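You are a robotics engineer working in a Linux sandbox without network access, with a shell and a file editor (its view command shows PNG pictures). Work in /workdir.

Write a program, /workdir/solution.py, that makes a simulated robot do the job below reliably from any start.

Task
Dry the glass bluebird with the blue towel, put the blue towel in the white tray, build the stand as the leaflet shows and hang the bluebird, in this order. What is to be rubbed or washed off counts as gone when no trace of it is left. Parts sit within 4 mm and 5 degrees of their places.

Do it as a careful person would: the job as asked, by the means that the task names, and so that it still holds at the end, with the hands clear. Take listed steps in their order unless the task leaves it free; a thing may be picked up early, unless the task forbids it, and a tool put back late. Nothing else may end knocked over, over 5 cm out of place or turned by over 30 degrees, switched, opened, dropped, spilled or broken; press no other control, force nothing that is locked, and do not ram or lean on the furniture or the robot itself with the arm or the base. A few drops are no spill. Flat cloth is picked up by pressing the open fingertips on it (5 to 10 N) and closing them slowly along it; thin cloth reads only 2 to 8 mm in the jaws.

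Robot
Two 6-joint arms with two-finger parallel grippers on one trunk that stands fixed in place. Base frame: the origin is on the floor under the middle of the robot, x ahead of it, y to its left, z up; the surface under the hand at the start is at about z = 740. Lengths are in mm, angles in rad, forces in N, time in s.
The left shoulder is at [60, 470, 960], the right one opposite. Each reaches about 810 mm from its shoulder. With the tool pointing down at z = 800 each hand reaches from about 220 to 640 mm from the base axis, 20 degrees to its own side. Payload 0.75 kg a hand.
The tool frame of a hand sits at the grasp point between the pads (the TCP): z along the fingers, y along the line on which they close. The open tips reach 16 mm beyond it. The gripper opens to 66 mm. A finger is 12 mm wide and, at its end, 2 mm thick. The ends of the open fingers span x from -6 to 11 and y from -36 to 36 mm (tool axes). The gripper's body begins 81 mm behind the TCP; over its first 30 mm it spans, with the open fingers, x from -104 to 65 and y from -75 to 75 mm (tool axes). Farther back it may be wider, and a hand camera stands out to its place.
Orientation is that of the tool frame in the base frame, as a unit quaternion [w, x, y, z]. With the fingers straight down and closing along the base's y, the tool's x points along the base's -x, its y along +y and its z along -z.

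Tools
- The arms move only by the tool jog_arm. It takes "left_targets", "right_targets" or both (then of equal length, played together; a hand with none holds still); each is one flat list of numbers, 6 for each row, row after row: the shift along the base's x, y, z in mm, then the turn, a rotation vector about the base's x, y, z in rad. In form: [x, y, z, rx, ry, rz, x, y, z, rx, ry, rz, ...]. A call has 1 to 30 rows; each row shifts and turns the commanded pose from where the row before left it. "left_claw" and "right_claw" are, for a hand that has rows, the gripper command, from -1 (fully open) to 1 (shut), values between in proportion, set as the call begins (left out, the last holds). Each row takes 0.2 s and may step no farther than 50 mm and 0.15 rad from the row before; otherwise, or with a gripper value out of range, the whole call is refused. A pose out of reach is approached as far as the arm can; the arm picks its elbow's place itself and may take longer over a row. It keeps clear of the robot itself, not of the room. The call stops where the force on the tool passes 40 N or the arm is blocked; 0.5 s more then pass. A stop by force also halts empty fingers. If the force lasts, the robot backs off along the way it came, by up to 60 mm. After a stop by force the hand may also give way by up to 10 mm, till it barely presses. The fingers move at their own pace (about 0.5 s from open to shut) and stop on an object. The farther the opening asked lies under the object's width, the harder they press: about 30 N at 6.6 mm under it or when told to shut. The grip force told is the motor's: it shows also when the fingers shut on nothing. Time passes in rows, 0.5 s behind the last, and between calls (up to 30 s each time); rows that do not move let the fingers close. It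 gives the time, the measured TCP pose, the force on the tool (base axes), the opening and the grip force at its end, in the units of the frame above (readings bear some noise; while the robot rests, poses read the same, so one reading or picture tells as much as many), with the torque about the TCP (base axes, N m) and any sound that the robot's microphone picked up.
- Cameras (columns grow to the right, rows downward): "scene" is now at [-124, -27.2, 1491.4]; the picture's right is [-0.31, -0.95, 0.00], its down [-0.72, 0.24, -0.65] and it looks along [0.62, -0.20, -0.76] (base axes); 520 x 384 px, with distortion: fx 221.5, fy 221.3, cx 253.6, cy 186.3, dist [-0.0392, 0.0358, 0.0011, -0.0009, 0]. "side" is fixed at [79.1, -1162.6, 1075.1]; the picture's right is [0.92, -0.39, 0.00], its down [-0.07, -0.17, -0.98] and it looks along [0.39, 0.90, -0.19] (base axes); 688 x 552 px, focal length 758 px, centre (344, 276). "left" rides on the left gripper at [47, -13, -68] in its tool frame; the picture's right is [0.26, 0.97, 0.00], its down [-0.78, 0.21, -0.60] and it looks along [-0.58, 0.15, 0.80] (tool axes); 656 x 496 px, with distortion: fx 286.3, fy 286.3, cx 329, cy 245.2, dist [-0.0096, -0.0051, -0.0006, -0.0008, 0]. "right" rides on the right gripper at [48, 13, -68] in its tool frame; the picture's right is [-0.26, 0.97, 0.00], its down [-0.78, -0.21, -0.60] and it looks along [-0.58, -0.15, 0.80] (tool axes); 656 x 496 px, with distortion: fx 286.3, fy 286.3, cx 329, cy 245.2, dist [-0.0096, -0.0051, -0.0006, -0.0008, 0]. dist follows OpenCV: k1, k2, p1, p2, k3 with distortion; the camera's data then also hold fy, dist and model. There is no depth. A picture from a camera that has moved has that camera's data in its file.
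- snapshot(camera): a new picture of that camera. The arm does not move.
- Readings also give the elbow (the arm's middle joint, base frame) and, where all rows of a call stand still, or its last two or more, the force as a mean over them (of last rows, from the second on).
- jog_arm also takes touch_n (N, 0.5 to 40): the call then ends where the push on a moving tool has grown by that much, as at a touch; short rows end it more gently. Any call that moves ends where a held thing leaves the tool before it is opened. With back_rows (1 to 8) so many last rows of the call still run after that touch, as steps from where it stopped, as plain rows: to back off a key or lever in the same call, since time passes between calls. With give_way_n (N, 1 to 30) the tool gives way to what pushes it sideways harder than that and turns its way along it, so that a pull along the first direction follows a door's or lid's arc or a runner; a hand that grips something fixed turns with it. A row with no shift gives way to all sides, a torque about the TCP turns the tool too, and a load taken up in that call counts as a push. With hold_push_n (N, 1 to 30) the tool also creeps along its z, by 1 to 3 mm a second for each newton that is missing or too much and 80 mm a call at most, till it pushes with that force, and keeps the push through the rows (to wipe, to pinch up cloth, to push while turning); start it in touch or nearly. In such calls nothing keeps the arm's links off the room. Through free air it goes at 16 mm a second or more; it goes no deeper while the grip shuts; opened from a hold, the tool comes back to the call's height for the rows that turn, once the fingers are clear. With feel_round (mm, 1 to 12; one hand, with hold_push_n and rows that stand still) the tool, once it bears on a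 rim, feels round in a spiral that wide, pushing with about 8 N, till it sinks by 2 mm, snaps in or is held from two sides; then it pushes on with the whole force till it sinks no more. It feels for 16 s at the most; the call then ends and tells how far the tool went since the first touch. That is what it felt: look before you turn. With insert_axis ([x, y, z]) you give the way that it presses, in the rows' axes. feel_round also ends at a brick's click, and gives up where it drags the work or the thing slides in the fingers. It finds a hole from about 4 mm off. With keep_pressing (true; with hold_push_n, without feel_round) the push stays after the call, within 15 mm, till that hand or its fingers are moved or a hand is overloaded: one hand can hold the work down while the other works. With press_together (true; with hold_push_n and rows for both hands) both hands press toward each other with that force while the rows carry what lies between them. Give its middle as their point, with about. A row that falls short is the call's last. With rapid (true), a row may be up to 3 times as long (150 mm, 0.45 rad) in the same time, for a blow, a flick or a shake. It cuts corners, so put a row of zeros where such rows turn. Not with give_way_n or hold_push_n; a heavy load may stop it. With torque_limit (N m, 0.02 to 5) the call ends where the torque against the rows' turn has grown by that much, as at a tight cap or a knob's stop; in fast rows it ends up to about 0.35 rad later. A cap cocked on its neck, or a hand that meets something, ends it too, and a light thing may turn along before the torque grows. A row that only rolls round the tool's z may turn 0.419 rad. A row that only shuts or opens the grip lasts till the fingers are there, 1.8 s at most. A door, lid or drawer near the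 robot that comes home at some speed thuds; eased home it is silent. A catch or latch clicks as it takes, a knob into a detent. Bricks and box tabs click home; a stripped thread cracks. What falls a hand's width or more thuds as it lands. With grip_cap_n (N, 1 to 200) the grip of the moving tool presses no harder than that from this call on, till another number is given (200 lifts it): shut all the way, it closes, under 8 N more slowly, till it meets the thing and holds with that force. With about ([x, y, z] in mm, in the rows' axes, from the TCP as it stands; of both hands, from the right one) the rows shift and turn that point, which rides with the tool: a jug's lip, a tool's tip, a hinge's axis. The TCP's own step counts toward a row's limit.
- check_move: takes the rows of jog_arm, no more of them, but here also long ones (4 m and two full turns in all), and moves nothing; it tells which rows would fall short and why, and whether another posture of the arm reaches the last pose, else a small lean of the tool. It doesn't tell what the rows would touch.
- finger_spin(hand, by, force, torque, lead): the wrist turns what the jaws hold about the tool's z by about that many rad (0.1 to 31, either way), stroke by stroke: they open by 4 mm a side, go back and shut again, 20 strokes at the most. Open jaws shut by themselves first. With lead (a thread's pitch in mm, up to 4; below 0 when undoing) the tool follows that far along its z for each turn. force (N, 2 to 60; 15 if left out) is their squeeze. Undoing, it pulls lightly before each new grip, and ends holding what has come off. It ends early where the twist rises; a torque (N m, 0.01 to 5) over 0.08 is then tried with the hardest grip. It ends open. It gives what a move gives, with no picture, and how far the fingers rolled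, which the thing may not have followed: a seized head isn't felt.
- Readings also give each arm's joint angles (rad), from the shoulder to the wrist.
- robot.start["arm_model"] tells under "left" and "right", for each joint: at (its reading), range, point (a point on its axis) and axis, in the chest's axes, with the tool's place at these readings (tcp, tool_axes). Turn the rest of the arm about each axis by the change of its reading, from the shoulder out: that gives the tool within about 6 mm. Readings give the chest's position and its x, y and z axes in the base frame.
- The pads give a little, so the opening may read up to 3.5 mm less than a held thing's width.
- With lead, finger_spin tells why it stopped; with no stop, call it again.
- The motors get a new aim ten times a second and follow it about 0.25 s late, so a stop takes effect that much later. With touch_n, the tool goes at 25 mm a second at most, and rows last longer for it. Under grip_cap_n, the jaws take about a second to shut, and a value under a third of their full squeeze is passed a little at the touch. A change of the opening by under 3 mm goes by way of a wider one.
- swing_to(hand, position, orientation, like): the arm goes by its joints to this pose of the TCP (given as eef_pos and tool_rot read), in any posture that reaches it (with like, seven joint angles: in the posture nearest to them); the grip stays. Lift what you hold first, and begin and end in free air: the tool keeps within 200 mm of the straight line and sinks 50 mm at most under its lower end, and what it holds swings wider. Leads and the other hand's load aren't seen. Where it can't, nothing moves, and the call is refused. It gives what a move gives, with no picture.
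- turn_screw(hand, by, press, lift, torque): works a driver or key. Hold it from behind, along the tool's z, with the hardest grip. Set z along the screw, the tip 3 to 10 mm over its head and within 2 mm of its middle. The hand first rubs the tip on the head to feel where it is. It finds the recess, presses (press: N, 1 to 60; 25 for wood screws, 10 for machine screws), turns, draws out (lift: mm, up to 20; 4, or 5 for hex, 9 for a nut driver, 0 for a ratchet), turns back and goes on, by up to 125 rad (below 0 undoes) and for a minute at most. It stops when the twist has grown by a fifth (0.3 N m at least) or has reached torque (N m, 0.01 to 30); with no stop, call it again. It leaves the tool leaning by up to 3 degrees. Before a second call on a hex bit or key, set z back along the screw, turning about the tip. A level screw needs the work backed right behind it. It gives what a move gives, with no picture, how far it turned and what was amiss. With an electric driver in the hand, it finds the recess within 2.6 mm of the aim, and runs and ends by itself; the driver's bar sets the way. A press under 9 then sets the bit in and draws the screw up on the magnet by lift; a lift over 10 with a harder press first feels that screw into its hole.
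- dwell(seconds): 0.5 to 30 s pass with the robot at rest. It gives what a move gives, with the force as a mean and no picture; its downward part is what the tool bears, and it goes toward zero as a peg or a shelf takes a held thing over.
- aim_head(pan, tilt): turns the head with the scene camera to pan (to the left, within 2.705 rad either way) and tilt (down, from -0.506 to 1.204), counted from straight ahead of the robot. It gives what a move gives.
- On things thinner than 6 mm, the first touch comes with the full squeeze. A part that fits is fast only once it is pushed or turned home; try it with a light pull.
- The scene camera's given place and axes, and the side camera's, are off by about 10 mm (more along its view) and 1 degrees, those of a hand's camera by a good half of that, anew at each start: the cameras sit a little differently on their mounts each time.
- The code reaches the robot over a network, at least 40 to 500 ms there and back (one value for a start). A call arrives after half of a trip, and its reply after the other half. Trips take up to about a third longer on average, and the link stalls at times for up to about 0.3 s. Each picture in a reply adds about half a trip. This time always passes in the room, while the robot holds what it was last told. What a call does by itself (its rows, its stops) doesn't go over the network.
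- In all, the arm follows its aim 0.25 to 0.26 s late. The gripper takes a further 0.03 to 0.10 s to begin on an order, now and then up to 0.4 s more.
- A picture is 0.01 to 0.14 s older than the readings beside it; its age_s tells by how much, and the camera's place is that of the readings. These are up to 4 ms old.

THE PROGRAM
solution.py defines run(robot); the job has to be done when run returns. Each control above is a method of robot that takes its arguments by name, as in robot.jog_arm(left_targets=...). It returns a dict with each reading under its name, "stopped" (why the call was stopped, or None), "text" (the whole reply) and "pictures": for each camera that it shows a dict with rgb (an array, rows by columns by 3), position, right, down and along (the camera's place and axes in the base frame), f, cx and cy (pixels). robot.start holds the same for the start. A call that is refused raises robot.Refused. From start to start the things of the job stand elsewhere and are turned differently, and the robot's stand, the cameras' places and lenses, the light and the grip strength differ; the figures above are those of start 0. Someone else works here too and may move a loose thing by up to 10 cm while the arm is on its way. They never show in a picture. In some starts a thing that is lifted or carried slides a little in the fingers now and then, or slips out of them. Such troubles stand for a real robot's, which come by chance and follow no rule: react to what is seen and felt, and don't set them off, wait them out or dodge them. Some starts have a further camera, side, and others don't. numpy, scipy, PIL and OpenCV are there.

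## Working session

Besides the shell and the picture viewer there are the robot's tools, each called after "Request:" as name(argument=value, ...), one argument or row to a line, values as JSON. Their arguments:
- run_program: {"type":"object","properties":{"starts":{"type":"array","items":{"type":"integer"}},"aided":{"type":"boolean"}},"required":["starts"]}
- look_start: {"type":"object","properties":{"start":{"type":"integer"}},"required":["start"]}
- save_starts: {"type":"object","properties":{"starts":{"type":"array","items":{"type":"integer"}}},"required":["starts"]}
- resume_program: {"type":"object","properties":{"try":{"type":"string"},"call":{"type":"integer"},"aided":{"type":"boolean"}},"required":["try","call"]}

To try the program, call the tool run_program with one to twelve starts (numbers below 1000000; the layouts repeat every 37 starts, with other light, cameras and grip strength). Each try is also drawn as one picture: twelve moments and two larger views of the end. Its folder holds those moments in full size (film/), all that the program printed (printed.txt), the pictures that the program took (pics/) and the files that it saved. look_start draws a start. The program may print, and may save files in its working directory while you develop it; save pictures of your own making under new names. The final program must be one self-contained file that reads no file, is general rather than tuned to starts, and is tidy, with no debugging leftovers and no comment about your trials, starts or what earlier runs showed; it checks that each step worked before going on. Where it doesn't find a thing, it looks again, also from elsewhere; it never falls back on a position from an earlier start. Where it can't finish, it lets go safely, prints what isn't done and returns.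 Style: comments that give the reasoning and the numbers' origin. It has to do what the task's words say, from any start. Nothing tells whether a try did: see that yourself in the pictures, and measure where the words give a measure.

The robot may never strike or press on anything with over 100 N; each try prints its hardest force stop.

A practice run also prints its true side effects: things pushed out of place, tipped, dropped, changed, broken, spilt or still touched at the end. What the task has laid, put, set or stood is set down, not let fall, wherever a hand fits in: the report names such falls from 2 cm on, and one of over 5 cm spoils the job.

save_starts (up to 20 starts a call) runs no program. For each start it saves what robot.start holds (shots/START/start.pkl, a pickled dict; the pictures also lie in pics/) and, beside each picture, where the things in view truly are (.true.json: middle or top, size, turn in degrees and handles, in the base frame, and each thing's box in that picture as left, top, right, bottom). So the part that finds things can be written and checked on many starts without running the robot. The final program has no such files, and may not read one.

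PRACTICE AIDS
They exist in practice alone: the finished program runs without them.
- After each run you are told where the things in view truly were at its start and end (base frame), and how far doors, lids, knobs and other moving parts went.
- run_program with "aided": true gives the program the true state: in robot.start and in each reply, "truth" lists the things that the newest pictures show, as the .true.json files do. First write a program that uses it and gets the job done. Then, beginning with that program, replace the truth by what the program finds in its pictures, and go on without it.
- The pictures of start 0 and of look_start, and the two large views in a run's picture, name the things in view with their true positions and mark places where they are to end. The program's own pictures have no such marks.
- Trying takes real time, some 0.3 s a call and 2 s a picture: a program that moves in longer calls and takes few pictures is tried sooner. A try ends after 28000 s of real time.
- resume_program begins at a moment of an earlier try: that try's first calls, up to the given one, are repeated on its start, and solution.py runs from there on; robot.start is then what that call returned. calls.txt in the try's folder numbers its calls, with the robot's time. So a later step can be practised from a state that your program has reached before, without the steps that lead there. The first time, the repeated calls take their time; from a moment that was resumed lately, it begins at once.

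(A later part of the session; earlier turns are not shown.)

```bash
cd /workdir && cat src/g_rig.py
```

```text
# ----------------------------------------------------------------------------------------------
# The robot as a whole: what stands in its way, and looking
# ----------------------------------------------------------------------------------------------
HOME = {"left": pose((300, 400, 1050), tool_axes(0, 0)), "right": pose((300, -560, 1050), tool_axes(0, 0))}
ROOM = {"table": Box((150, -1500, 600), (1200, 900, TABLE)), "platform": Box((-400, -700, 600), (185, 700, 835))}
# Until the table has been surveyed, anything as tall as an upright may stand on it, and a leaflet at its back.
UNSEEN = {"unseen": Box((200, -1500, 600), (1200, 900, TABLE + 215)), "unseen back": Box((590, -1500, 600), (1200, 900, TABLE + 275))}
# Overlapping patches that cover each arm's part of the table, from the middle outward.
ZONES = {"right": [(530, -20), (460, -250), (640, -330), (520, -470)], "left": [(530, 0), (440, 190), (640, 20)]}
# What a thing may lie on or against; these must not mask it in a search.
PARTNERS = {"bird": ("block",), "holder": RODS, "upright": ("holder", "bar"), "bar": ("hook",), "hook": ("bar", "holder"),
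            "towel": ("base", "bird", "block", "bar", "holder", "hook")}
# The bird's panes lie so close together that two thirds of its edges may fit at a wrong place.
SURE = {"bird": 0.72}


def patch(centre, half_x, half_y):
    return grid((-half_x, 0, half_x), (-half_y, 0, half_y), 0) + centre


def fresh_lines(views, centre, novelty=1.0, rise=1.0, front=np.zeros(3)):
    """Rates lines of sight: they should have that rise (1: from straight above), go toward front
    and differ from those of the views."""
    used = [unit(view.camera[:3, 3] - centre) for view in views]

    def worth(lines):
        apart = np.min([np.linalg.norm(unit(lines) - u, axis=1) for u in used] + [np.full(len(lines), 0.7)], 0)
        return novelty * apart - (2 if rise == 1 else 4) * np.abs(unit(lines)[:, 2] - rise) + 3 * unit(lines) @ front
    return worth


class Rig:
    def __init__(self, robot):
        self.robot, self.last = robot, robot.start
        self.rng, self.belief, self.touching = np.random.default_rng(1), Belief(), False
        self.room, self.lost, self.strayed, self.kept, self.cloth = dict(ROOM), set(), set(), 0, None
        self.low, self.high = np.full(2, 1e4), np.full(2, -1e4)     # the bounds of the job's things and the bare table beside them
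        self.arms = self.left, self.right = Arm(self, "left"), Arm(self, "right")

    def call(self, name, **arguments):
        self.last = getattr(self.robot, name)(**arguments)
        for arm in self.arms:
            q = inverse(arm.side, arm.reading())
            if np.isfinite(q).all():
                self.belief.move_arm(arm.side, q)
        return self.last

    def lose(self, name):
        """The thing is not where it was. Its old place only tells where to begin to look."""
        if self.belief.parent[name]:
            self.belief.attach(name, None)
        self.lost.add(name)
        self.strayed.add(name)

    def check_grips(self):
        for arm in self.arms:
            if arm.held and arm.opening < arm.least_gap:
                name, arm.held = arm.held, None
                self.lose(name)
                raise Trouble("the %s slipped out of the %s hand" % (name, arm.side))

    def things(self):
        return [name for name in self.belief.value if name.split()[-1] in KINDS and kind_of(name).solids and name not in self.lost]

    def obstacles(self, ignore=()):
        boxes = [box for name, box in self.room.items() if name not in ignore]
        if "unseen" not in self.room:       # other people's things lie to the right of the job's, and a leaflet stands behind them
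            boxes += [Box((150, -1500, 600), (1200, self.low[1] - 25, TABLE + 22)), Box((590, -1500, 600), (1200, self.low[1] - 110, TABLE + 275))]
        for name in self.things():
            if name not in ignore and name not in (self.left.held, self.right.held):
                boxes += [box.moved(self.belief[name]) for box in kind_of(name).solids]
        return boxes

    def gap(self, name, other):
        return clearance(moved_balls(self.belief[name], kind_of(name).balls), [box.moved(self.belief[other]) for box in kind_of(other).solids])

    @contextlib.contextmanager
    def reserving(self, placed):
        """Counts things as if they stood at these places too; placed holds (name, pose)."""
        before = self.room
        self.room = {**before, **{(len(before), k, j): box.moved(T) for k, (name, T) in enumerate(placed) for j, box in enumerate(kind_of(name).solids)}}
        try:
            yield
        finally:
            self.room = before

    @contextlib.contextmanager
    def without(self, *names):
        """Counts things as if they had been taken away."""
        before, self.lost = self.lost, self.lost | set(names)
        try:
            yield
        finally:
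            self.lost = before

    def park(self, arm):
        if arm.miss(HOME[arm.side]) > 30 and not any(arm.travel(HOME[arm.side], margin) for margin in (25, 12, 5)):
            raise Trouble("the %s arm has no free way back" % arm.side)

    def viewpoints(self, arm, points, distance, worth, through, margin):
        """Tool poses, best first, from which the hand's camera has the points in free sight, from
        not much farther than distance. worth rates the lines from the points to the camera;
        through names the things that the points belong to."""
        n, mount, lens = 6000, self.belief.value[arm.side + " camera"], arm.lens
        lens.hidden = finger_mask(lens, mount, arm.opening)
        # Draw the tool's axes about the outward direction, and the spot in the picture.
        out = points.mean(0) - SHOULDER[arm.side]
        R = tool_axes(np.arctan2(out[1], out[0]) + self.rng.normal(size=n) * 0.9, self.rng.uniform(-0.3, 1.9, n), self.rng.uniform(-2.9, 2.9, n))
        spot = self.rng.uniform((-0.55, -0.6, 1), (0.55, 0.4, 1), (n, 3))
        far = distance * np.exp(self.rng.uniform(0, 0.8, n))
        sight = (R @ (unit(spot) @ mount[:3, :3].T)[..., None])[..., 0] * far[:, None]
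        T = pose(points.mean(0) - sight - R @ mount[:3, 3], R)
        q = inverse(arm.side, T)
        keep = (joint_room(q) > 0.06) & (sight[:, 2] < 0.25 * far)
        T, q, sight, far = T[keep], q[keep], sight[keep], far[keep]
        cameras = T @ mount
        eyes = cameras[:, None, :3, 3]
        pixels = lens.pixel((points - eyes) @ cameras[:, :3, :3], np.eye(4))
        seen = np.all([lens.sees(pixels + d) for d in ((25, 0), (-25, 0), (0, 25), (0, -25))], 0)
        seen &= ~balls_block(arm.other.balls(arm.other.posture, load=False), points, eyes)
        for name in set(self.things()) - set(through):
            for box in kind_of(name).solids:
                seen &= box.moved(self.belief[name]).entry(points, eyes - points) > 1
        score = 4 * seen.mean(1) - np.log(far / distance) - 0.12 * np.linalg.norm(q - arm.posture, axis=1) + worth(-sight)
        best = [k for k in np.argsort(-score)[:600] if seen[k].any()]
        for k in range(0, len(best), 50):
            yield from T[best[k:k + 50]][arm.room(q[best[k:k + 50]]) > margin]

    def view(self, arm, points, distance, worth, through, margin=22.0):
        for T in itertools.islice(self.viewpoints(arm, points, distance, worth, through, margin), 0, 60, 12):
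            if arm.travel(T, margin):
                return arm.look()
        return None

    def keep(self, view):
        """Gives a view its own camera pose in the belief, so that it serves after the arm has moved
        on. The last ten are kept."""
        name, self.kept = "view %d" % (self.kept % 10), self.kept + 1
        self.belief.put(name, np.eye(4), np.zeros(6), view.name)
        self.belief.attach(name, None)
        view.name, view.number = name, self.kept
        return view

    def overview(self, points, distance, earlier=(), novelty=1.0, rise=1.0, front=np.zeros(3)):
        """A kept view of the points by the nearer free arm, in a list that is empty if there is none."""
        centre = points.mean(0)
        for arm in sorted((a for a in self.arms if not a.held), key=lambda a: norm(centre + 200 * front - SHOULDER[a.side])):
            if not arm.other.held and norm(arm.other.tool[:2, 3] - centre[:2]) < 380:
                self.park(arm.other)
            arm.jaws(66)
            view = self.view(arm, points, distance, fresh_lines(earlier, centre, novelty, rise, front), set(self.things()) - {"leaflet"}, 25)
            if view is not None:
                return [self.keep(view)]
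        return []

    def edge_fit(self, views, name, tries=2, found=None):
        return self.belief.fit(views, [name], [other for other in self.things() if other != name], tries, self.rng, found)

    def trusted(self, fit, share=0.5):
        """Corrects the belief by a fit if enough of the edges were where they should be."""
        good = bool(fit.count >= 12 and fit.share > share and fit.surprise < 40)
        if good:
            self.belief.accept(fit)
        return good

    def match(self, view, name, tries=2):
        return self.trusted(self.edge_fit([view], name, tries))

    def sights(self, views, name):
        masks = set(self.things()) - {name, *PARTNERS.get(name.split()[-1], ())}
        for view in views:
            view.camera = self.belief[view.name]
        return [Sight(view, [box.moved(self.belief[other]) for other in masks for box in kind_of(other).covers]) for view in views]

    def note(self, name):
        self.lost.discard(name)
        if name != "leaflet":
            corners = at(self.belief[name], kind_of(name).corners)[:, :2]
            self.low, self.high = np.minimum(self.low, corners.min(0)), np.maximum(self.high, corners.max(0))

    def adopt(self, views, name, guesses, share):
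        """Starts the thing anew at whichever guess its edges bear out best, if any. A guess is a
        pose, its spread and a handicap."""
        before, best = self.belief.state(), None
        for T, spread, handicap in guesses:
            self.belief.put(name, T, spread)
            fit = self.edge_fit(views, name, 8 if handicap else 4, None if handicap else T)
            if best is None or fit.score - handicap * fit.count > best[0]:
                best = fit.score - handicap * fit.count, fit, self.belief.state()
        self.belief.restore(best[2])
        if not self.trusted(best[1], share):
            self.belief.restore(before)
            return False
        self.note(name)
        return True

    def spot(self, views, name):
        """Finds a thing in the views, also where someone has moved it; tells whether it did."""
        known, kind = name in self.things(), kind_of(name)
        stay = self.edge_fit(views, name, 4) if known else None
        if name == "hook" or (known and self.belief.parent[name]):      # a search in one view cannot tell their poses
            return known and self.trusted(stay, 0.55)
        if name in self.lost and name in SEATS:
            return len(views) > 1 and self.spot_fallen(views, name)
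        if not known:
            return self.spot_anew(views, name, None)
        corners, stick = at(self.belief[name], kind.corners), name in ("bar", *RODS)
        if not (stick and corners[:, 2].mean() > TABLE + 12) and self.spot_anew(views, name, stay):
            return True
        # Only its holes tell which way up the bar is, and only its two ends which way an upright lies.
        if stick and stay.share < 0.9 and (name == "bar" or views[-1].sees(views[-1].pixel(corners)).all()):
            spread = np.maximum(self.belief.doubt(name), lying(10, 0.1))
            if self.adopt(views, name, [(self.belief[name] @ twin, spread, 0) for twin in kind.twins], max(0.6, stay.share + 0.06)):
                return True
        return self.trusted(stay, SURE.get(name, 0.55))

    def spot_anew(self, views, name, stay):
        """Searches for a thing that lies flat. A new place has to fit clearly better than the old one, whose fit is stay."""
        kind, sights, looks = kind_of(name), self.sights(views, name), LOOKS[name.split()[-1]]
        rests = kind.rests if name != "bird" else np.concatenate([[pose(BLOCK_TOP * EZ)] * 2, kind.rests])
        found, value = search(sights, looks, rests, self.rng)
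        if value <= 0.72 or (stay and likeness(sights, looks, self.belief[name][None])[0] > value - 0.06):
            return False
        share = max(SURE.get(name, 0.6), stay.share + 0.1) if stay else 0.6
        if stay and self.trusted(self.edge_fit(views, name, 2, found), share):       # it was the arm that was off
            return True
        return self.adopt(views, name, [(found @ twin, lying(40, 0.2), 0) for twin in kind.twins], share)

    def spot_fallen(self, views, name):
        """A thing that fell may lie on another or lean on it, which takes two views to tell. That has
        to explain the edges clearly better than lying flat on the table does."""
        kind, sights, guesses = kind_of(name), self.sights(views, name), []
        raised = np.concatenate([shifted(kind.rests, height * EZ) for height in (10, SLAB_TOP, 32, BLOCK_TOP)])
        for rests, spread, handicap in ((kind.rests, lying(40, 0.2), 0), (raised, loose(8, 0.15), 0.1)):
            found, value = search(sights, LOOKS[name.split()[-1]], rests, self.rng)
            guesses += [(found @ twin, spread, handicap) for twin in kind.twins if value > 0.5]
        return bool(guesses) and self.adopt(views, name, guesses, 0.62)

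    def spot_towel(self, views):
        """The towel's frame has y along its longer side."""
        self.cloth = find_towel(self.sights(views, "towel"))
        if self.cloth is None:
            return False
        middle, (width, length), angle = cv2.minAreaRect(self.cloth[:, :2].astype(np.float32))
        found = flat(*(self.cloth[:, :2].mean(0) + middle) / 2, np.radians(angle + 90 * (width > length)))
        self.belief.put("towel", shifted(found, (self.support(found[:3, 3], "towel") - TABLE) * EZ), lying(5, 0.1))
        self.note("towel")
        return True

    def support(self, point, name):
        """The height of what the open fingertips would meet about that point."""
        above = ring(point, 30, 8) * (1, 1, 0) + (TABLE + 70) * EZ
        return TABLE + 70 - min(box.entry(above, 0 * above - EZ).min() for box in self.obstacles((name, *RODS)))

    def spot_hook(self, views):
        """Brass lumps in the views are looked at from near by, till one proves to be the hook. Three
        quarters of its outline may fit a wrong pose, so a poor fit counts only after many views."""
        sights, tried = self.sights(views, "hook"), [np.zeros(3)]
        for _ in range(3):
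            cube, value = find_cube(sights, self.rng, lambda p: on_table(p) & (np.linalg.norm(p[..., None, :] - tried, axis=-1).min(-1) > 40))
            if value < 0.6:
                break
            tried.append(cube)
            close = []
            for distance, rise, share in ((150, 1, 1), (120, 1, 0.8), (120, 0.7, 0.78), (120, 0.6, 0.74), (120, 1, 0.66)):
                close += self.overview(patch(cube, 25, 25), distance, close, 3.0, rise)
                near = self.sights(close, "hook")
                better, value = find_cube(near, self.rng, lambda p: np.linalg.norm(p - tried[-1], axis=-1) < 45)
                if value < 0.6:
                    break
                cube = better
                if len(close) > 1:
                    T, misfit = find_hook(near, cube, self.rng)
                    if misfit < 2.2 and self.adopt(close, "hook", [(T, loose(10, 0.15), 0)], share):
                        return True
        return False

    def find(self, views, name):
        if name == "towel":
            return self.spot_towel(views)
        if name == "hook":
            return (name in self.things() and self.trusted(self.edge_fit(views, name, 4), 0.78)) or self.spot_hook(views)
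        return self.spot(views, name)

    def match_all(self, view, name):
        """Matches what the thing stands on or hangs from, from the bottom up, then the thing itself."""
        parent = self.belief.parent[name]
        if parent in KINDS:
            self.match_all(view, parent)
        return self.match(view, name)

    def seated(self, name):
        """Whether a thing that sits in another is seen there, in up to three views from the side."""
        points, views = at(self.belief[name], kind_of(name).corners[::3]), []
        for _ in range(3):
            views += self.overview(points, 200, views, 2.0, 0.35, -self.belief["base"][:3, 1] * (name == "bird"))
            if views and self.match_all(views[-1], name):
                return True
        return False

    def locate(self, name):
        """Looks for a thing at its last place, then in a seat that it may have dropped into, then
        about that place, then all over the table."""
        places = [(patch(vec(x, y, TABLE), 130, 180), 380) for zones in ZONES.values() for x, y in zones]
        if name in self.belief.value:
            last = self.belief[name]
            if self.belief.parent[name]:
                if self.seated(name):
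                    return
                self.locate("base")         # someone may have moved the whole stand
                if self.seated(name):
                    return
                self.lose(name)
            else:
                for T, spread, parent in (seats[name] for seats in (STORED, SEATS) if name in seats and name in self.lost):
                    if norm(at(self.belief[parent], T[:3, 3]) - last[:3, 3]) < 70:
                        self.belief.put(name, T, spread, parent)
                        self.lost.discard(name)
                        if self.seated(name):
                            return
                        self.lose(name)
            corners = at(last, kind_of(name).corners)
            centre, half = corners.mean(0), np.ptp(corners, axis=0) / 2
            below = vec(*centre[:2], TABLE)
            places.sort(key=lambda place: norm(place[0].mean(0) - below))
            places = [(patch(below, 150, 150), 330)] * 2 + places
            if name not in self.lost:
                places.insert(0, (patch(centre, half[0] + 10, half[1] + 10), 110 + 0.9 * norm(half)))
        views = []
        for k, (points, distance) in enumerate(places):
            views += self.overview(points, distance, views[-2:])
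            views = [view for view in views[-4:] if view.number > self.kept - 10]
            if views and self.find(views, name):
                return
            if k and name in self.things():
                self.lose(name)
        raise Trouble("the %s was not found" % name)

    def calibrate(self, arm):
        """The fingers in their own camera's picture tell where that camera really sits."""
        names, before, good = ["%s finger%+d" % (arm.side, s) for s in (-1, 1)], self.belief.state(), True
        for opening in (45, 66):
            arm.jaws(opening)
            view = arm.look()
            view.hidden[:] = False
            for s, name in zip((-1, 1), names):
                self.belief.put(name, pose((0, s * arm.opening / 2, 0)), loose(0.05, 0.0005), arm.side)
            good = good and self.trusted(self.belief.fit([view], names, (), 16, self.rng), 0.75)
        if not good:        # a dark background hides the dark fingers; a later view will serve
            self.belief.restore(before)
        return good

    def survey(self):
        """Both hands look over the table from above. The base is easy to tell in a single view, so
        it calibrates the arms; the other things are then sought in all the views together."""
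        self.room.update(UNSEEN)
        belief, calibrated, views = self.belief, set(), []
        wanted = ("base", "leaflet", "holder", "bird", "tray", "bar", "towel")
        for _ in range(3):
            earlier, views = views, []
            for arm in (self.left, self.right):
                self.park(arm.other)
                for x, y in ZONES[arm.side]:
                    points = patch(vec(x, y, TABLE), 130, 180)
                    view = self.view(arm, points, 380, fresh_lines(earlier + views, points.mean(0)), wanted, 25)
                    if view is not None:
                        if arm not in calibrated and self.calibrate(arm):
                            calibrated.add(arm)
                            view = arm.look()
                        self.spot([view], "base")
                        views.append(self.keep(view))
            for name in wanted:
                if name not in belief.value and self.find(views, name):
                    if name == "bird":
                        belief.put("block", flat(*belief[name][:2, 3], yaw_of(belief[name])), lying(2, 0.02))
                    for rod in RODS if name == "holder" else ():
                        belief.put(rod, *STORED[rod])
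            if len(calibrated) == 2 and all(name in belief.value for name in wanted):
                break
        else:
            raise Trouble("not found: " + (", ".join(name for name in wanted if name not in belief.value) or "the fingers in their cameras"))
        self.room = dict(ROOM)
        edge = bare_up_to(self.sights(views, "table"), self.low[0], self.low[1] - 25)
        if not self.spot_hook(views):
            self.locate("hook")
        self.low[1] = min(self.low[1], edge + 45)
```

```bash
cd /workdir && cat src/d_things.py && cat src/e_belief.py
```

```text
# ----------------------------------------------------------------------------------------------
# How the things can be held. A grasp is the tool's pose in the thing's frame.
# ----------------------------------------------------------------------------------------------
PAD_X = 3.5         # the middle of the pads, along the tool's x


def degrees(*a):
    return np.radians(np.arange(*a))


def leaning(tilt, toward, down=-EZ):
    return np.cos(tilt) * down + np.sin(tilt) * toward


class Grasps:
    """Each entry: the point between the pads, the line on which they close, the way the fingers
    point, how far the tips reach past that point, the thing's width there, and a cost. That gives
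    two holds. poses are all the ways for the open hand to stand, and hold tells what each leads to.
    With slants it may stand askew, which reaches farther; the pads then square the thing up as they
    close. It opens by play more than the width, or where room is short by only TIGHT, and always
    comes along the thing's faces. give is by how much the hold may be shallower than it should.
    The open fingers must clear the boxes in spare, and slant_cost weighs standing askew."""

    def __init__(self, entries, slants=(), play=16.0, give=0.0, spare=(), slant_cost=1.5):
        point, closing, way, depth, width, cost = (np.repeat(column, 2, axis=0) for column in zip(*entries))
        closing = unit(closing) * np.resize((1, -1), len(cost))[:, None]
        lean, twist, room = np.array([(*slant, room) for slant in ((0, 0), *slants) for room in (play, TIGHT)[:1 + (give > 0)]]).T
        R = np.stack([np.cross(closing, way), closing, way], -1)[:, None] @ about(0, lean) @ about(2, twist)
        poses = pose(point[:, None] - PAD_X * R[..., 0] - (16 - depth)[:, None, None] * R[..., 2], R)
        self.holds, self.widths, self.hold_costs, self.play, self.give = poses[:, 0], width, cost, play, give
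        self.poses, self.hold = poses.reshape(-1, 4, 4), np.repeat(np.arange(len(cost)), len(room))
        self.ways, self.slants = way[self.hold], np.tile(np.hypot(lean, twist), len(cost))
        self.costs = (cost[:, None] + 1.5 * (room < play)).ravel() + slant_cost * (1 + 2 * self.slants) * (self.slants > 0)
        self.openings = (width[:, None] + room + 14 * (np.abs(lean) + np.abs(twist))).ravel()      # 14 mm: about a pad's diagonal
        self.opening = width.max() + play
        if spare:
            self.costs[clearance(moved_balls(self.poses, finger_balls(self.openings)), spare) < 0.7] = np.inf

    def over(self, place, floor):
        """The tool poses for a thing at place, each raised as far as it must and may be to keep the
        fingertips 0.8 mm over the floor, and these rises."""
        T = place @ self.poses
        up = np.c_[T[:, 2, 0], -np.abs(T[:, 2, 1]), T[:, 2, 2]]         # for the lower finger
        lowest = T[:, 2, 3] + up[:, 1] * self.openings / 2 + (up @ FINGER_BALLS[:, :3].T - FINGER_BALLS[:, 3]).min(1)
        rise = np.clip(floor + 0.8 - lowest, 0, self.give)
        return shifted(T, rise[:, None] * EZ), rise


HOOK_SOLIDS = [Box((-6.7, -6.7, 0), (6.7, 6.7, CUBE)), Box((-3, -3, -PEG), (3, 3, 0)),
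               Box((-1.1, -20, 5.1), (1.1, -6.7, 7.3)), Box((-1.5, -43, 0), (1.5, -20, 7.5))]
TIGHT = 6.0
SLANTS = [np.radians((lean, twist)) for lean in (-26, -13, 0, 13, 26) for twist in (-24, -12, 0, 12, 24) if lean or twist]


def rod_grasps():
    """A little above the middle. The shallow ones are for a rod that lies on the table; held far from
    its middle, that swings down between the pads."""
    deep = [(110, tilt, 10, 0) for tilt in degrees(45, 106, 15)]
    shallow = [(z, tilt, 3.5 - 5.5 * abs(np.cos(tilt)), 1.5 + ((z - 100) / 22) ** 2) for z in (35, 70, 100, 130, 165) for tilt in degrees(30, 151, 20)]
    return Grasps([(z * EZ, heading(a + np.pi / 2), leaning(tilt, heading(a)), depth, 9.5, 0.4 * abs(tilt - 1.3) + cost)
                   for a in degrees(0, 360, 15) for z, tilt, depth, cost in deep + shallow], np.radians([(0, -20), (0, 20)]), give=1.5)


def bar_grasps():
    return Grasps([(vec(x, 0, 0), np.cross(down, EX), leaning(tilt, EX, down), 4.5 - 1.5 * abs(tilt), 15.6, 0.5 * abs(tilt) + abs(x) / 60 + abs(down[1]))
                   for tilt in degrees(-60, 61, 12) for x in (-80, -40, 0, 40, 80) for down in (EZ, -EZ, EY, -EY)], SLANTS, give=5.0)


def hook_grasps():
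    """By the cube's two free sides; else by its front and back, with the tips stopping 2.3 to 3.6 mm
    short of the wire's axis so as to get 5 mm of the cube; else, only to move it, by the peg. It is so
    light that a fingertip easily flips it, above all one that stands askew."""
    sides = [(vec(0, 0, 8), EX, leaning(tilt, EY), 4, 13.6, 0.3 * abs(tilt)) for tilt in degrees(-180, 180, 8)]
    front = [(WIRE[0] * EZ, EY, leaning(tilt, EX), -np.clip(extent - 5, 2.3, 3.6), 13.6, 1.5 + 0.25 * (10 - extent))
             for tilt in degrees(-180, 180, 8) for extent in [abs(6.7 * np.sin(tilt)) + abs(1.05 + 7.25 * np.cos(tilt))]]
    peg = [(vec(0, 0, -11), closing, leaning(tilt, np.cross(closing, EZ), EZ), 3, 5.8, 1.5) for closing in (EX, EY) for tilt in degrees(-96, 97, 8)]
    return Grasps(sides + front + peg, SLANTS, 14.0, 3.0, HOOK_SOLIDS, 3.3)


def bird_grasps():
    """By its rim, from either face, between two points that face each other. Best is across the tail's
    root, with one pad in the notch behind it and one on the belly; the others are for a bird that has
    fallen. The lower corner of a leaning fingertip is aimed at the points, 1 mm over what the bird lies on."""
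    pairs = [((-7, -30), (36.5, -30), 0), ((-29, 27), (-29, -3.5), 3), ((-8.5, -35), (34.5, -57), 4), ((-11.5, 35), (14, 41), 4),
             ((-38, 30), (-45, 3), 4), ((-25, -67), (3, -70), 4)]
    entries = []
    for (a, b, cost), down, tilt in itertools.product(pairs, (-EZ, EZ), degrees(-50, 51, 10)):
        a, b = vec(*a, 2.5), vec(*b, 2.5)
        along = np.cross(EZ, unit(b - a))
        entries.append(((a + b) / 2 + 5.2 * np.sin(tilt) * along, b - a, leaning(tilt, along, down),
                        (1.5 - 4 * abs(np.sin(tilt))) / np.cos(tilt), norm(b - a), cost + abs(tilt) + 6 * tilt ** 2))
    return Grasps(entries, play=10.0, give=0.8)


def base_grasps():
    """The slab is too wide for the jaws, so the base is held by a socket; the tips stay 2.5 mm off the slab."""
    return Grasps([(vec(x, 0, 29), heading(a + np.pi / 2), leaning(tilt, heading(a)), (6 - 5 * np.sin(tilt)) / np.cos(tilt), 2 * SOCKET_RADIUS, 0.5 * tilt)
                   for x in (-SOCKET_X, SOCKET_X) for a in degrees(0, 360, 15) for tilt in degrees(0, 46, 15)])


def towel_grasps():
    """In its middle, with the lower corner of the fingertips 4 mm over what it lies on."""
    return Grasps([(vec(0, 0, 4 + 5 * np.sin(tilt)), heading(a + np.pi / 2), leaning(tilt, heading(a)), 0, 2, 1.5 * tilt + 0.2 * abs(np.sin(a)))
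                   for a in degrees(0, 360, 15) for tilt in degrees(0, 41, 10)], play=64.0)


# ----------------------------------------------------------------------------------------------
# What the things look like from afar: groups of points that should show a colour class, or not
# ----------------------------------------------------------------------------------------------
def grid(xs, ys, z):
    return np.array([(x, y, z) for x in xs for y in ys], float)


def border(x0, x1, y0, y1, z, step):
    corners = np.array([(x0, y0, z), (x1, y0, z), (x1, y1, z), (x0, y1, z)], float)
    return np.vstack([spaced(a, b, step) for a, b in zip(corners, np.roll(corners, -1, 0))])


def ring(centre, radius, n):
    return np.array([centre + radius * heading(a) for a in np.arange(n) * 2 * np.pi / n])


def pane_middles(contrast):
    return np.array([0.35 * corners[k] + 0.65 * corners.mean(0) for c, corners in PANES if c is contrast for k in (0, len(corners) // 2)])


def on_sheet(points):
    return at(SHEET_FRAME, points[:, [0, 2, 1]])


SHEET_FRAME = pose(R=about(0, -np.arctan2(LEAFLET_TOP[1], LEAFLET_TOP[2])))
LOOKS = {
    "base": [("warm", grid(range(-28, 29, 14), (-35, -27), SLAB_TOP)), ("dark", border(-92, 92, -17, 38, SLAB_TOP, 22)),
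             ("warm", np.vstack([ring(vec(x, 0, SOCKET_TOP), 7, 6) for x in (-SOCKET_X, SOCKET_X)])),
             ("not dark", border(-116, 116, -61, 61, 10, 24))],
    "upright": [("brass", spaced(vec(0, 0, 0), vec(0, 0, ROD_LENGTH), 10)),
                ("not brass", np.vstack([spaced(vec(0, y, 0), vec(0, y, ROD_LENGTH), 30) for y in (-13, 13)]))],
    "holder": [("warm", border(-13, 120, -9, 9, 30, 16)), ("not warm", border(-38, 145, -36, 36, 18, 20)),
               *[("warm", spaced(vec(x, 0, 60), vec(x, 0, 180), 15)) for x in HOLDER_HOLES]],
    "bar": [("warm", border(-86, 86, -4, 4, 4, 12)), ("not warm", border(-103, 103, -21, 21, 0, 14))],
    "cube": [("brass", np.vstack([np.zeros(3), ring(0, 4.5, 6)])), ("not brass", ring(0, 19, 14))],
    "bird": [("navy", pane_middles(BLUE)), ("warm", pane_middles(WARM)), ("not dark", pane_middles(BRIGHT)),
             ("not navy", border(-62, 56, -90, 78, BIRD_FACE, 24))],
    "tray": [("white", grid(range(-75, 76, 25), range(-60, 61, 24), 5)), ("not white", border(-108, 108, -96, 96, 12, 22))],
    "leaflet": [("dark", on_sheet(grid(range(70, 181, 22), (50, 92), 0))), ("dark", on_sheet(spaced(vec(-68, 54, 0), vec(10, 34, 0), 12))),
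                ("white", on_sheet(border(-195, 195, 14, 285, 0, 25))), ("white", on_sheet(grid((-98, 34), range(20, 121, 20), 0))),
                ("not white", np.vstack([grid(range(-200, 201, 40), (-18,), 0), grid((-232, 232), range(-5, 36, 10), 0)]))],
}


class Kind:
    """rests: the ways it may lie on the table. same: the turns that leave it the same. twins: the
    poses that only look so from afar. covers: the solids whose colours might be taken for another thing's."""

    def __init__(self, edges=(), solids=(), grasps=None, rests=(np.eye(4),), same=(np.eye(3),), twins=(), covers=slice(None)):
        self.edges, self.solids, self.grasps, self.rests, self.twins = edges, solids, grasps, np.array(rests), (np.eye(4), *twins)
        self.same, self.covers = pose(R=np.array(same)), solids[covers]
        self.balls = np.vstack([np.zeros((0, 4))] + [box.balls() for box in solids])
        self.corners = np.vstack([np.zeros((0, 3))] + [at(box.frame, box.half * list(itertools.product((-1, 1), repeat=3))) for box in solids])


# The hook lies as an arch on its peg and wire (leaning by 32 degrees), on a side, on its back or on its head.
HOOK_RESTS = [pose((0, 0, 16.8), about(0, 0.56)), pose((0, 0, 6.9), about(1, np.pi / 2)), pose((0, 0, 6.9), about(1, -np.pi / 2)),
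              pose((0, 0, 6.9), about(0, -np.pi / 2)), pose((0, 0, CUBE), about(0, np.pi))]
FACE_DOWN = pose(RING, about(1, np.pi)) @ pose(-RING)       # the bird turned over about its ring
KINDS = {
    "base": Kind(BASE, [Box((-100, -45, 0), (100, 45, SLAB_TOP)), Box((-36, -41, 19), (36, -21, 21))]
                 + [Box((x - 9.7, -9.7, SLAB_TOP), (x + 9.7, 9.7, SOCKET_TOP)) for x in (-SOCKET_X, SOCKET_X)], base_grasps(), covers=slice(1, None)),
    "upright": Kind(ROD, [Box((-4.5, -4.5, z), (4.5, 4.5, z + ROD_LENGTH / 2)) for z in (0, ROD_LENGTH / 2)], rod_grasps(),
                    [pose((-ROD_LENGTH / 2, 0, 4.7), about(1, np.pi / 2))], about(2, degrees(0, 360, 15)), [pose((0, 0, ROD_LENGTH), about(0, np.pi))]),
    "holder": Kind(HOLDER, [Box((-19, -16, 0), (126, 16, HOLDER_TOP))]),
    "bar": Kind(BAR, [Box((x, -8, -8), (x + 90, 8, 8)) for x in (-90, 0)], bar_grasps(),
                [pose((0, 0, BAR_HALF), about(0, a)) for a in (0, 0, 0, np.pi / 2)],
                [about(2, a) @ about(0, b) for a in (0, np.pi) for b in (0, np.pi)], [pose(R=about(0, np.pi / 2))]),
    "hook": Kind(HOOK, HOOK_SOLIDS, hook_grasps(), HOOK_RESTS),
    "bird": Kind(BIRD, [Box((-53, -12, 0), (47, 36, 5)), Box((-8, 36, 0), (22, 66, 5)), Box((-7, 66, 1), (6, 82, 4)),
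                        Box((-3, -46, 0), (33, -12, 5)), Box((-25, -82, 0), (33, -46, 5))], bird_grasps(), [np.eye(4), FACE_DOWN]),
    "block": Kind(BLOCK, [Box((-39, -70, 0), (39, 56, BLOCK_TOP))]),
    "tray": Kind(TRAY, [Box((-96, -83, 0), (96, 83, 4))] + [Box((x - 5, -83, 0), (x + 5, 83, 24)) for x in (-91, 91)]
                 + [Box((-96, y - 5, 0), (96, y + 5, 24)) for y in (-78, 78)], twins=[pose(R=about(2, np.pi / 2))], covers=slice(0)),
    "towel": Kind((), [Box((-75, -85, 0), (75, 85, 20))], towel_grasps(), covers=slice(0)),
    "leaflet": Kind(LEAFLET, [Box((-LEAFLET_HALF, -3, 0), (LEAFLET_HALF, 60, norm(LEAFLET_TOP)), SHEET_FRAME)]),
}
KINDS.update({"finger%+d" % s: Kind(FINGERS[s]) for s in (-1, 1)})


# The parts' places in the base's frame, in the leaflet's order. An upright sinks 30 mm into its
# socket, the bar rests on the uprights' shoulders and the hook points to the name plate's side.
RODS = ("first upright", "second upright")
SEAT = 4.0
BAR_HEIGHT = SEAT + ROD_SHOULDER + BAR_HALF
PARTS = {RODS[0]: pose((-SOCKET_X, 0, SEAT)), RODS[1]: pose((SOCKET_X, 0, SEAT)), "bar": pose((0, 0, BAR_HEIGHT)),
         "hook": pose((0, 0, BAR_HEIGHT + BAR_HALF))}
RING_DROP = 4.9     # the ring is 12 mm wide inside and the wire 2.2 mm thick
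# How things sit in one another: the pose, its spread (from the play in the joint) and the parent.
SEATS = {**{rod: (PARTS[rod], vec(0.2, 0.2, 0.2, 0.012, 0.012, 0.001), "base") for rod in RODS},
         "bar": (PARTS["bar"], vec(2, 2, 0.7, 0.02, 0.005, 0.02), "base"),
         "hook": (pose((0, 0, BAR_HALF)), vec(0.3, 0.3, 0.5, 0.03, 0.03, 0.05), "bar"),
         "bird": (pose(WIRE[2] - RING_DROP * EZ, about(0, np.pi / 2)) @ pose(-RING), spread_about(vec(1.5, 1.5, 1, 0.08, 0.08, 0.2), -RING[1] * EZ), "hook")}
STORED = {rod: (pose((x, 0, HOLDER_FLOOR)), vec(0.7, 0.7, 0.3, 0.012, 0.012, 0.001), "holder") for rod, x in zip(RODS, HOLDER_HOLES[::-1])}


def kind_of(name):
    return KINDS[name.split()[-1]]

# ----------------------------------------------------------------------------------------------
# What is known. One Kalman filter holds the errors of both arms and of the cameras' mounts along
# with the poses of the things, so every picture of a known thing also calibrates the arm.
# ----------------------------------------------------------------------------------------------
# An arm's error: six joint offsets, the shift (3) and lean (2) of its foot, the hand's sag and the
# shoulder's. The spreads cover the 2 to 6 degrees and few millimetres that the readings may be off.
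ARM_ERROR = vec(0, -0.004, 0, 0, 0, 0, 0, 0, -2, 0, 0, -0.005, 0)
ARM_SPREAD = vec(0.025, 0.012, 0.012, 0.05, 0.025, 0.04, 3, 3, 3, 0.006, 0.006, 0.002, 0.004)
# What that leaves unexplained at one posture; it fades as the arm moves on.
SLACK_SPREAD = vec(0.5, 0.5, 0.5, 0.003, 0.003, 0.003)
MOUNT_SPREAD = vec(6, 6, 6, 0.008, 0.008, 0.008)
# The part of one fit's error that more edge points would not average away.
FIT_FLOOR = vec(0.12, 0.12, 0.12, 0.0015, 0.0015, 0.0015)
FOUND_SPREAD = vec(3, 3, 3, 0.05, 0.05, 0.03)       # of a pose that a search gives
BLOOM = 0.35        # px by which blur may shift all edges of a thing outward or inward


def bent_arm(side, q, error):
    """The true tool pose for read joints q; q or error may be an array."""
    e = np.asarray(error, float)
    q = q + e[..., :6]
    q[..., 1] += e[..., 12] * np.sin(q[..., 1] + UPPER_KINK)
    T = forward(side, q)[0]
    lean = about(0, e[..., 9]) @ about(1, e[..., 10])
    p = (lean @ (T[..., :3, 3] - SHOULDER[side])[..., None])[..., 0] + SHOULDER[side] + e[..., 6:9]
    sag = e[..., 11:12] * np.cross(T[..., :3, 2] - 0.16 * T[..., :3, 0], -EZ)
    return pose(p, about(0, sag[..., 0]) @ about(1, sag[..., 1]) @ lean @ T[..., :3, :3])


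class Belief:
    def __init__(self):
        self.value, self.slot, self.parent, self.joints = {}, {}, {}, {}
        self.P = np.zeros((0, 0))

    def put(self, name, value, spread, parent=None):
        """Sets a vector or a pose (in the parent's frame) anew. spread may be a covariance."""
        cov = np.diag(np.square(spread)) if np.ndim(spread) == 1 else spread
        if name not in self.slot:
            self.slot[name] = slice(len(self.P), len(self.P) + len(cov))
            self.P = np.pad(self.P, (0, len(cov)))
        s = self.slot[name]
        self.P[s, :], self.P[:, s] = 0, 0
        self.P[s, s] = cov
        self.value[name], self.parent[name] = np.array(value, float), parent

    def attach(self, name, parent):
        """From now on the thing moves with parent (None: it stays put). What is known of it is kept."""
        J = self.jacobian(name) if parent is None else self.relative(name, parent)
        outer = np.eye(4) if parent is None else self[parent]
        change = np.eye(len(self.P))
        change[self.slot[name]] = np.kron(np.eye(2), outer[:3, :3].T) @ J
        self.value[name], self.parent[name], self.P = inv(outer) @ self[name], parent, change @ self.P @ change.T

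    def loosen(self, name, spread):
        s = self.slot[name]
        self.P[s, s] += np.diag(np.square(spread)) if np.ndim(spread) == 1 else spread

    def doubt(self, name):
        return np.sqrt(np.diag(self.P)[self.slot[name]])

    def move_arm(self, side, q):
        way = norm((q - self.joints.get(side, q)) * vec(1, 1, 1, 0.5, 0.5, 0.3))
        self.joints[side] = q
        if way > 1e-4:
            keep, s = np.exp(-0.05 - way / 0.4), self.slot[side + " slack"]
            self.value[side + " slack"] = keep * self.value[side + " slack"]
            self.P[s, :] *= keep
            self.P[:, s] *= keep
            self.P[s, s] += np.diag(SLACK_SPREAD ** 2) * (1 - keep ** 2)

    def tool_at(self, side, q, value=None):
        value = value or self.value
        T, slack = bent_arm(side, q, value[side]), value[side + " slack"]
        return pose(T[..., :3, 3] + slack[:3], turn(slack[3:]) @ T[..., :3, :3])

    def __getitem__(self, name):
        return self.frame(name, self.value)

    def frame(self, name, value):
        if name in SHOULDER:
            return self.tool_at(name, self.joints[name], value)
        return value[name] if self.parent[name] is None else self.frame(self.parent[name], value) @ value[name]

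    def jacobian(self, name):
        """How a frame is nudged (base axes, about its origin) by a change of the state."""
        J = np.zeros((6, len(self.P)))
        if name in SHOULDER:
            steps = np.vstack([0 * ARM_SPREAD, np.diag(0.01 * ARM_SPREAD)])
            T = bent_arm(name, self.joints[name], self.value[name] + steps)
            d = np.c_[T[1:, :3, 3] - T[0, :3, 3], turn_of(T[1:, :3, :3] @ T[0, :3, :3].T)]
            J[:, self.slot[name]] = d.T / (0.01 * ARM_SPREAD)
            J[:, self.slot[name + " slack"]] = np.eye(6)
        elif self.parent[name] is None:
            J[:, self.slot[name]] = np.eye(6)
        else:
            outer = self[self.parent[name]]
            J = carried_to(self.jacobian(self.parent[name]), self[name][:3, 3] - outer[:3, 3])
            J[:, self.slot[name]] += np.kron(np.eye(2), outer[:3, :3])
        return J

    def relative(self, name, other):
        """How name is nudged as seen from other."""
        return self.jacobian(name) - carried_to(self.jacobian(other), self[name][:3, 3] - self[other][:3, 3])

    def between(self, name, point, other):
        """The covariance (base axes) of a point of one thing as seen from another."""
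        J = carried_to(self.relative(name, other), self[name][:3, :3] @ point)[:3]
        return J @ self.P @ J.T

    def changed(self, step):
        return {name: nudged(v, step[self.slot[name]]) if v.ndim == 2 else v + step[self.slot[name]]
                for name, v in self.value.items()}

    def measure(self, H, miss, spread):
        """Takes in that H @ (change of the state) should be miss."""
        H = np.atleast_2d(H)
        gain = self.P @ H.T @ np.linalg.inv(H @ self.P @ H.T + np.diag(np.square(np.atleast_1d(spread))))
        self.value = self.changed(gain @ np.atleast_1d(miss))
        self.P -= gain @ H @ self.P
        self.P = (self.P + self.P.T) / 2

    def fit(self, views, names, blockers=(), tries=1, rng=None, found=None):
        """Fits the named things' outlines to the views, from the present guess (or from where a
        search has found the first thing) and from tries - 1 draws about it. Returns the best Fit;
        nothing changes until it is accepted."""
        pairs = [(view, k) for view in views for k in range(len(names))]
        H = np.vstack([self.relative(names[k], view.name) for view, k in pairs])
        first, P, best = np.zeros(len(self.P)), self.P, None
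        if found is not None:
            gain = P @ H[:6].T @ np.linalg.inv(H[:6] @ P @ H[:6].T + np.diag(FOUND_SPREAD ** 2))
            first, P = gain @ gap_between(self[names[0]], found), P - gain @ H[:6] @ P
        for attempt in range(tries):
            start = first
            if attempt:
                w, v = np.linalg.eigh(P)
                start = first + 1.2 * v @ (np.sqrt(np.maximum(w, 0)) * rng.normal(size=len(w)))
            fit = Fit(self, pairs, list(names) + list(blockers), H, start, H @ P @ H.T)
            if best is None or fit.score > best.score:
                best = fit
            if best.share > 0.9 and best.surprise < 12:
                break
        return best

    def state(self):
        return dict(self.value), dict(self.slot), dict(self.parent), self.P.copy()

    def restore(self, state):
        self.value, self.slot, self.parent, self.P = dict(state[0]), dict(state[1]), dict(state[2]), state[3].copy()

    def accept(self, fit):
        self.value = self.changed(fit.step)
        self.P -= fit.gain @ fit.H @ self.P
        self.P = (self.P + self.P.T) / 2


class Fit:
    """An iterated Kalman update on edge points, sought within an ever smaller reach."""

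    def __init__(self, belief, pairs, names, H, step, doubt):
        self.H, self.step, self.gain = H, step, np.zeros(H.T.shape)
        self.count = self.matched = 0
        self.share, self.surprise, self.score, self.parts = 0.0, 0.0, -1e9, {}
        PH = belief.P @ H.T
        S, size = H @ PH, len(H)
        reach = None
        while True:
            value = belief.changed(self.step)
            things = [(kind_of(n).edges, belief.frame(n, value)) for n in names]
            seen = []
            for i, (view, k) in enumerate(pairs):
                camera, T = belief.frame(view.name, value), things[k][1]
                rows = visible_outline(view, camera, things, k)
                if len(rows) > 3:
                    seen.append((slice(6 * i, 6 * i + 6), view, camera, T, rows, names[k]))
            if not seen:
                return
            if reach is None:           # begin as wide as the outline may be off
                wide = [np.sqrt(np.mean(np.sum((G @ doubt[s, s]) * G, 1))) for s, view, camera, T, rows, _ in seen
                        for G in [self.slopes(view, camera, T, rows, n) for n in np.eye(2)]]
                reach = float(np.clip(3 * max(wide), 4, 24))
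            terms = []
            for s, view, camera, T, rows, name in seen:
                edge, normal, strength = find_edges(view, camera, T, rows, reach)
                miss = ((edge - view.pixel(at(T, rows[:, :3]), camera)) * normal).sum(1)
                terms.append((s, self.slopes(view, camera, T, rows, normal), miss, np.clip(strength / 0.04 - 0.25, 0, 1), name))
            now = after = H @ self.step
            for scale in (1.0, 0.5, 0.3, 0.25):
                N, pull = np.zeros((size, size)), np.zeros(size)
                for s, G, miss, trust, _ in terms:
                    w = trust / (1 + ((miss - G @ (after - now)[s]) / (scale * reach)) ** 2) ** 2 / (0.3 + 0.25 * reach) ** 2
                    GW = (G - w @ G / (w.sum() + BLOOM ** -2)).T * w       # a bloom of the whole outline tells nothing
                    soften = np.linalg.inv(np.eye(6) + GW @ G * FIT_FLOOR ** 2)
                    N[s, s], pull[s] = soften @ GW @ G, soften @ GW @ (miss + G @ now[s])
                damp = np.linalg.inv(np.eye(size) + N @ S)
                after = S @ damp @ pull
            self.step, self.gain = PH @ damp @ pull, PH @ damp @ N
            if reach == 2:
                break
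            reach = max(2, reach * 0.72)
        self.surprise = float(after @ damp @ pull)       # chi-square of the change
        for s, G, miss, trust, name in terms:
            good = int(((trust > 0.3) & (np.abs(miss - G @ (after - now)[s]) < 1.4)).sum())
            self.parts[name] = np.add(self.parts.get(name, 0), (good, len(miss)))
        self.matched, self.count = np.sum(list(self.parts.values()), 0)
        self.share = self.matched / self.count
        self.score = self.matched - 0.5 * (self.count - self.matched) - 0.3 * self.surprise

    @staticmethod
    def slopes(view, camera, T, rows, normal):
        """Pixels along the normals for each nudge of the thing."""
        points = at(T, rows[:, :3])
        here = view.pixel(points, camera)
        g = np.stack([((view.pixel(points + 0.05 * e, camera) - here) * normal).sum(1) for e in np.eye(3)], 1) / 0.05
        return np.hstack([g, np.cross(points - T[:3, 3], g)])
```

```bash
cd /workdir && cat dev/ed.py && cat dev/aid.py && cat dev/calls.py && ls -d */ | tail -30 && ls dev
```

```text
def sub(p,a,b):
    s=open(p).read(); assert s.count(a)==1,(p,a,s.count(a)); open(p,'w').write(s.replace(a,b))
def between(p,a,b,new):
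    s=open(p).read(); i=s.index(a); j=s.index(b,i); open(p,'w').write(s[:i]+new+s[j:])
A='src/a_geom.py'; V='src/c_vision.py'; M='src/d_models.py'; T='src/d_things.py'; S='src/d_things_search.py'; B='src/e_belief.py'; F='src/f_arm.py'; G='src/g_rig.py'; H='src/h_hands.py'; J='src/i_job.py'
import pickle, copy, time, traceback
np.set_printoptions(precision=1,suppress=True,linewidth=170)
LOG=[]; CALLS=[]; TAG=['']; TRACE=[]; RIG=[]
def note(*a): TRACE.append('%5.0f %3d '%(RIG[0].last['clock'] if RIG else 0,len(LOG))+'  '*(len(TAG)-1)+' '.join(str(x) for x in a))
_look=Arm.look
def look(self):
    v=_look(self)
    LOG.append(dict(name=TAG[-1],side=self.side,jpg=cv2.imencode('.png',np.clip(v.rgb*110,0,255).astype(np.uint8))[1],view={k:x for k,x in v.__dict__.items() if k not in('rgb','hidden','maps')},opening=self.opening,
       value=copy.deepcopy(self.belief.value),parent=dict(self.belief.parent),joints=dict(self.belief.joints),slot=dict(self.belief.slot),P=self.belief.P.astype(np.float32),clock=self.rig.last['clock'],fits=[],
       held=[a.held for a in self.rig.arms],lost=set(self.rig.lost)))
    v.entry=LOG[-1]
    return v
Arm.look=look
_fit=Belief.fit
def fit(self,views,names,*a,**k):
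    f=_fit(self,views,names,*a,**k); val=self.changed(f.step); f.names=names; f.logs=[]
    f.moved=gap_between(self.value[names[0]],val[names[0]])
    for v in views:
        if hasattr(v,'entry') and f.count:
            f.logs.append(dict(names=list(names),share=f.share,count=f.count,surprise=f.surprise,camera=self.frame(v.name,val),poses=[self.frame(n,val) for n in names],ok=False)); v.entry['fits'].append(f.logs[-1])
    return f
Belief.fit=fit
_trusted=Rig.trusted
def trusted(self,f,*a):
    ok=_trusted(self,f,*a)
    for l in f.logs: l['ok']=ok
    if f.count: note('fit' if ok else 'NOFIT',f.names[0],'%.2f/%d/%.0f'%(f.share,f.count,f.surprise),'d%.1f/%.1f'%(norm(f.moved[:3]),57*norm(f.moved[3:])))
    return ok
Rig.trusted=trusted
_call=Rig.call
def call(self,name,**a):
    o=_call(self,name,**a)
    if not RIG: RIG.append(self)
    if o.get('stopped') or 'hear' in o['text'] or 'sound' in o['text']: note('REPLY',o['text'][:300].replace('\n',' '))
    CALLS.append(dict(name=name,tag=TAG[-1],args=a,reply={k:v for k,v in o.items() if k!='pictures'},cmd={x.side:x.command.copy() for x in self.arms},tool={x.side:x.tool for x in self.arms},look=len(LOG)))
    return o
Rig.call=call
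def show(x):
    if isinstance(x,Arm): return x.side[0].upper()
    if isinstance(x,(str,int,bool,np.integer)): return str(x)
    if isinstance(x,float): return '%.2f'%x
    if isinstance(x,np.ndarray) and x.shape==(4,4): return '(%.0f,%.0f,%.0f;%.0f)'%(*x[:3,3],np.degrees(yaw_of(x)))
    if isinstance(x,tuple) and len(x)<4: return '<'+','.join(show(y) for y in x)+'>'
    if isinstance(x,Goals): return 'G%d:%.1f'%(len(x.costs),x.costs.min(initial=99))
    return '.'
def traced(cls,name,result=False):
    f=getattr(cls,name)
    def g(self,*a,**k):
        if not result: note(name,*[show(x) for x in a])
        TAG.append(name); t0=time.time()
        try: r=f(self,*a,**k)
        except Trouble as e:
            if not hasattr(e,'noted'): note('TROUBLE',e); e.noted=1
            raise
        finally: TAG.pop()
        if result: note(name,*[show(x) for x in a],'->',show(r),'%.0fs'%(time.time()-t0))
        return r
    setattr(cls,name,g)
for n in 'survey locate spot_hook take pinch check_hold let_go set_down put_by recover wipe stow_towel place_base drag set_aside line_up insert mount withdraw'.split(): traced(Job,n)
for n in 'wet_panes plan_base best_goal relay spot_towel seated'.split(): traced(Job,n,True)
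_choose=Job.choose
def choose(self,name,*a):
    r=_choose(self,name,*a)
    if 'place_base' not in TAG[-1:] and 'plan_base' not in TAG and np.isfinite(r[0]):
        G=kind_of(name).grasps; note('choose',name,show(r),'at',G.poses[int(r[2])][:3,3],'way',G.poses[int(r[2])][:3,2],'close',G.poses[int(r[2])][:3,1],'slant %.2f'%G.slants[int(r[2])])
    return r
Job.choose=choose
_glints=glints
def glints(*a):
    g=_glints(*a); note('glints',' '.join('-' if np.isnan(x) else str(int(100*x)) for x in g)); return g
_line=Arm.line
def line(self,*p,**k):
    _line(self,*p,**k)
    if self.rig.touching or TAG[-1] in ('insert','mount'): note('line miss',gap_between(p[-1],self.tool)[:3],'F',np.round(self.value('wrist_force')),'gap',self.opening)
Arm.line=line
_run=run
def run(robot):
    try: _run(robot)
    except Exception: traceback.print_exc(); note(traceback.format_exc())
    finally:
        pickle.dump(LOG,open('log.pkl','wb')); pickle.dump(CALLS,open('calls.pkl','wb')); open('trace.txt','w').write('\n'.join(TRACE)+'\n')
        print('clock',RIG[0].last['clock'],'looks',len(LOG))
_spot_towel=Job.spot_towel
def spot_towel(self,v):
    r=_spot_towel(self,v)
    if r and 'tray' in self.belief.value: note('cloth',len(self.cloth)*16,'outside %.3f'%np.any(np.abs(at(inv(self.belief["tray"]), self.cloth)[:, :2]) > TRAY_HALF, axis=1).mean(),at(inv(self.belief['tray']),self.belief['towel'][:3,3]))
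    return r
Job.spot_towel=spot_towel
# calls.py RUN side t0 t1 [text]
import pickle,sys,numpy as np
np.set_printoptions(precision=1,suppress=True,linewidth=170)
C=pickle.load(open('/workdir/runs/%s/calls.pkl'%sys.argv[1],'rb')); s=sys.argv[2]
for i,c in enumerate(C):
    r=c['reply']
    if float(sys.argv[3])<r['clock']<float(sys.argv[4]):
        print(i,c['tag'],r['clock'],r[s+'_eef_pos'],'cmd',c['cmd'][s][:3,3],'F',r[s+'_wrist_force'],r[s+'_finger_gap'],r[s+'_grasp_force'],'q',np.round(r[s+'_joint angles'],2).tolist(),{k:(len(v)//6 if 'targ' in k else v) for k,v in c['args'].items()},(r['stopped'] or '')[:60])
        if len(sys.argv)>5: print('    ',[l for l in r['text'].split('\n') if not l.startswith(('left_','right_','clock','chest','head'))])
__pycache__/
dev/
pics/
runs/
shots/
src/
start0/
aid.py
base.py
bird.png
cal.pkl
calls.py
drop.py
dv.py
e1.py
e2.py
e3.py
ed.py
errmodel.py
feas.py
fitbase.py
grips.py
hk.py
holds.py
ideal
ideal.py
last.sh
m.png
m1.png
m2.png
mk.sh
mont.py
mounts.pkl
o0.txt
o1.txt
o2.txt
ortho0.py
shares.py
show.py
sim.py
src_018
src_020
src_old
states.pkl
t.py
t2.py
t3.py
tab.py
tb.py
tc.py
th.py
tp.py
ts.py
wet.pkl
wet.py
zoom.py
```

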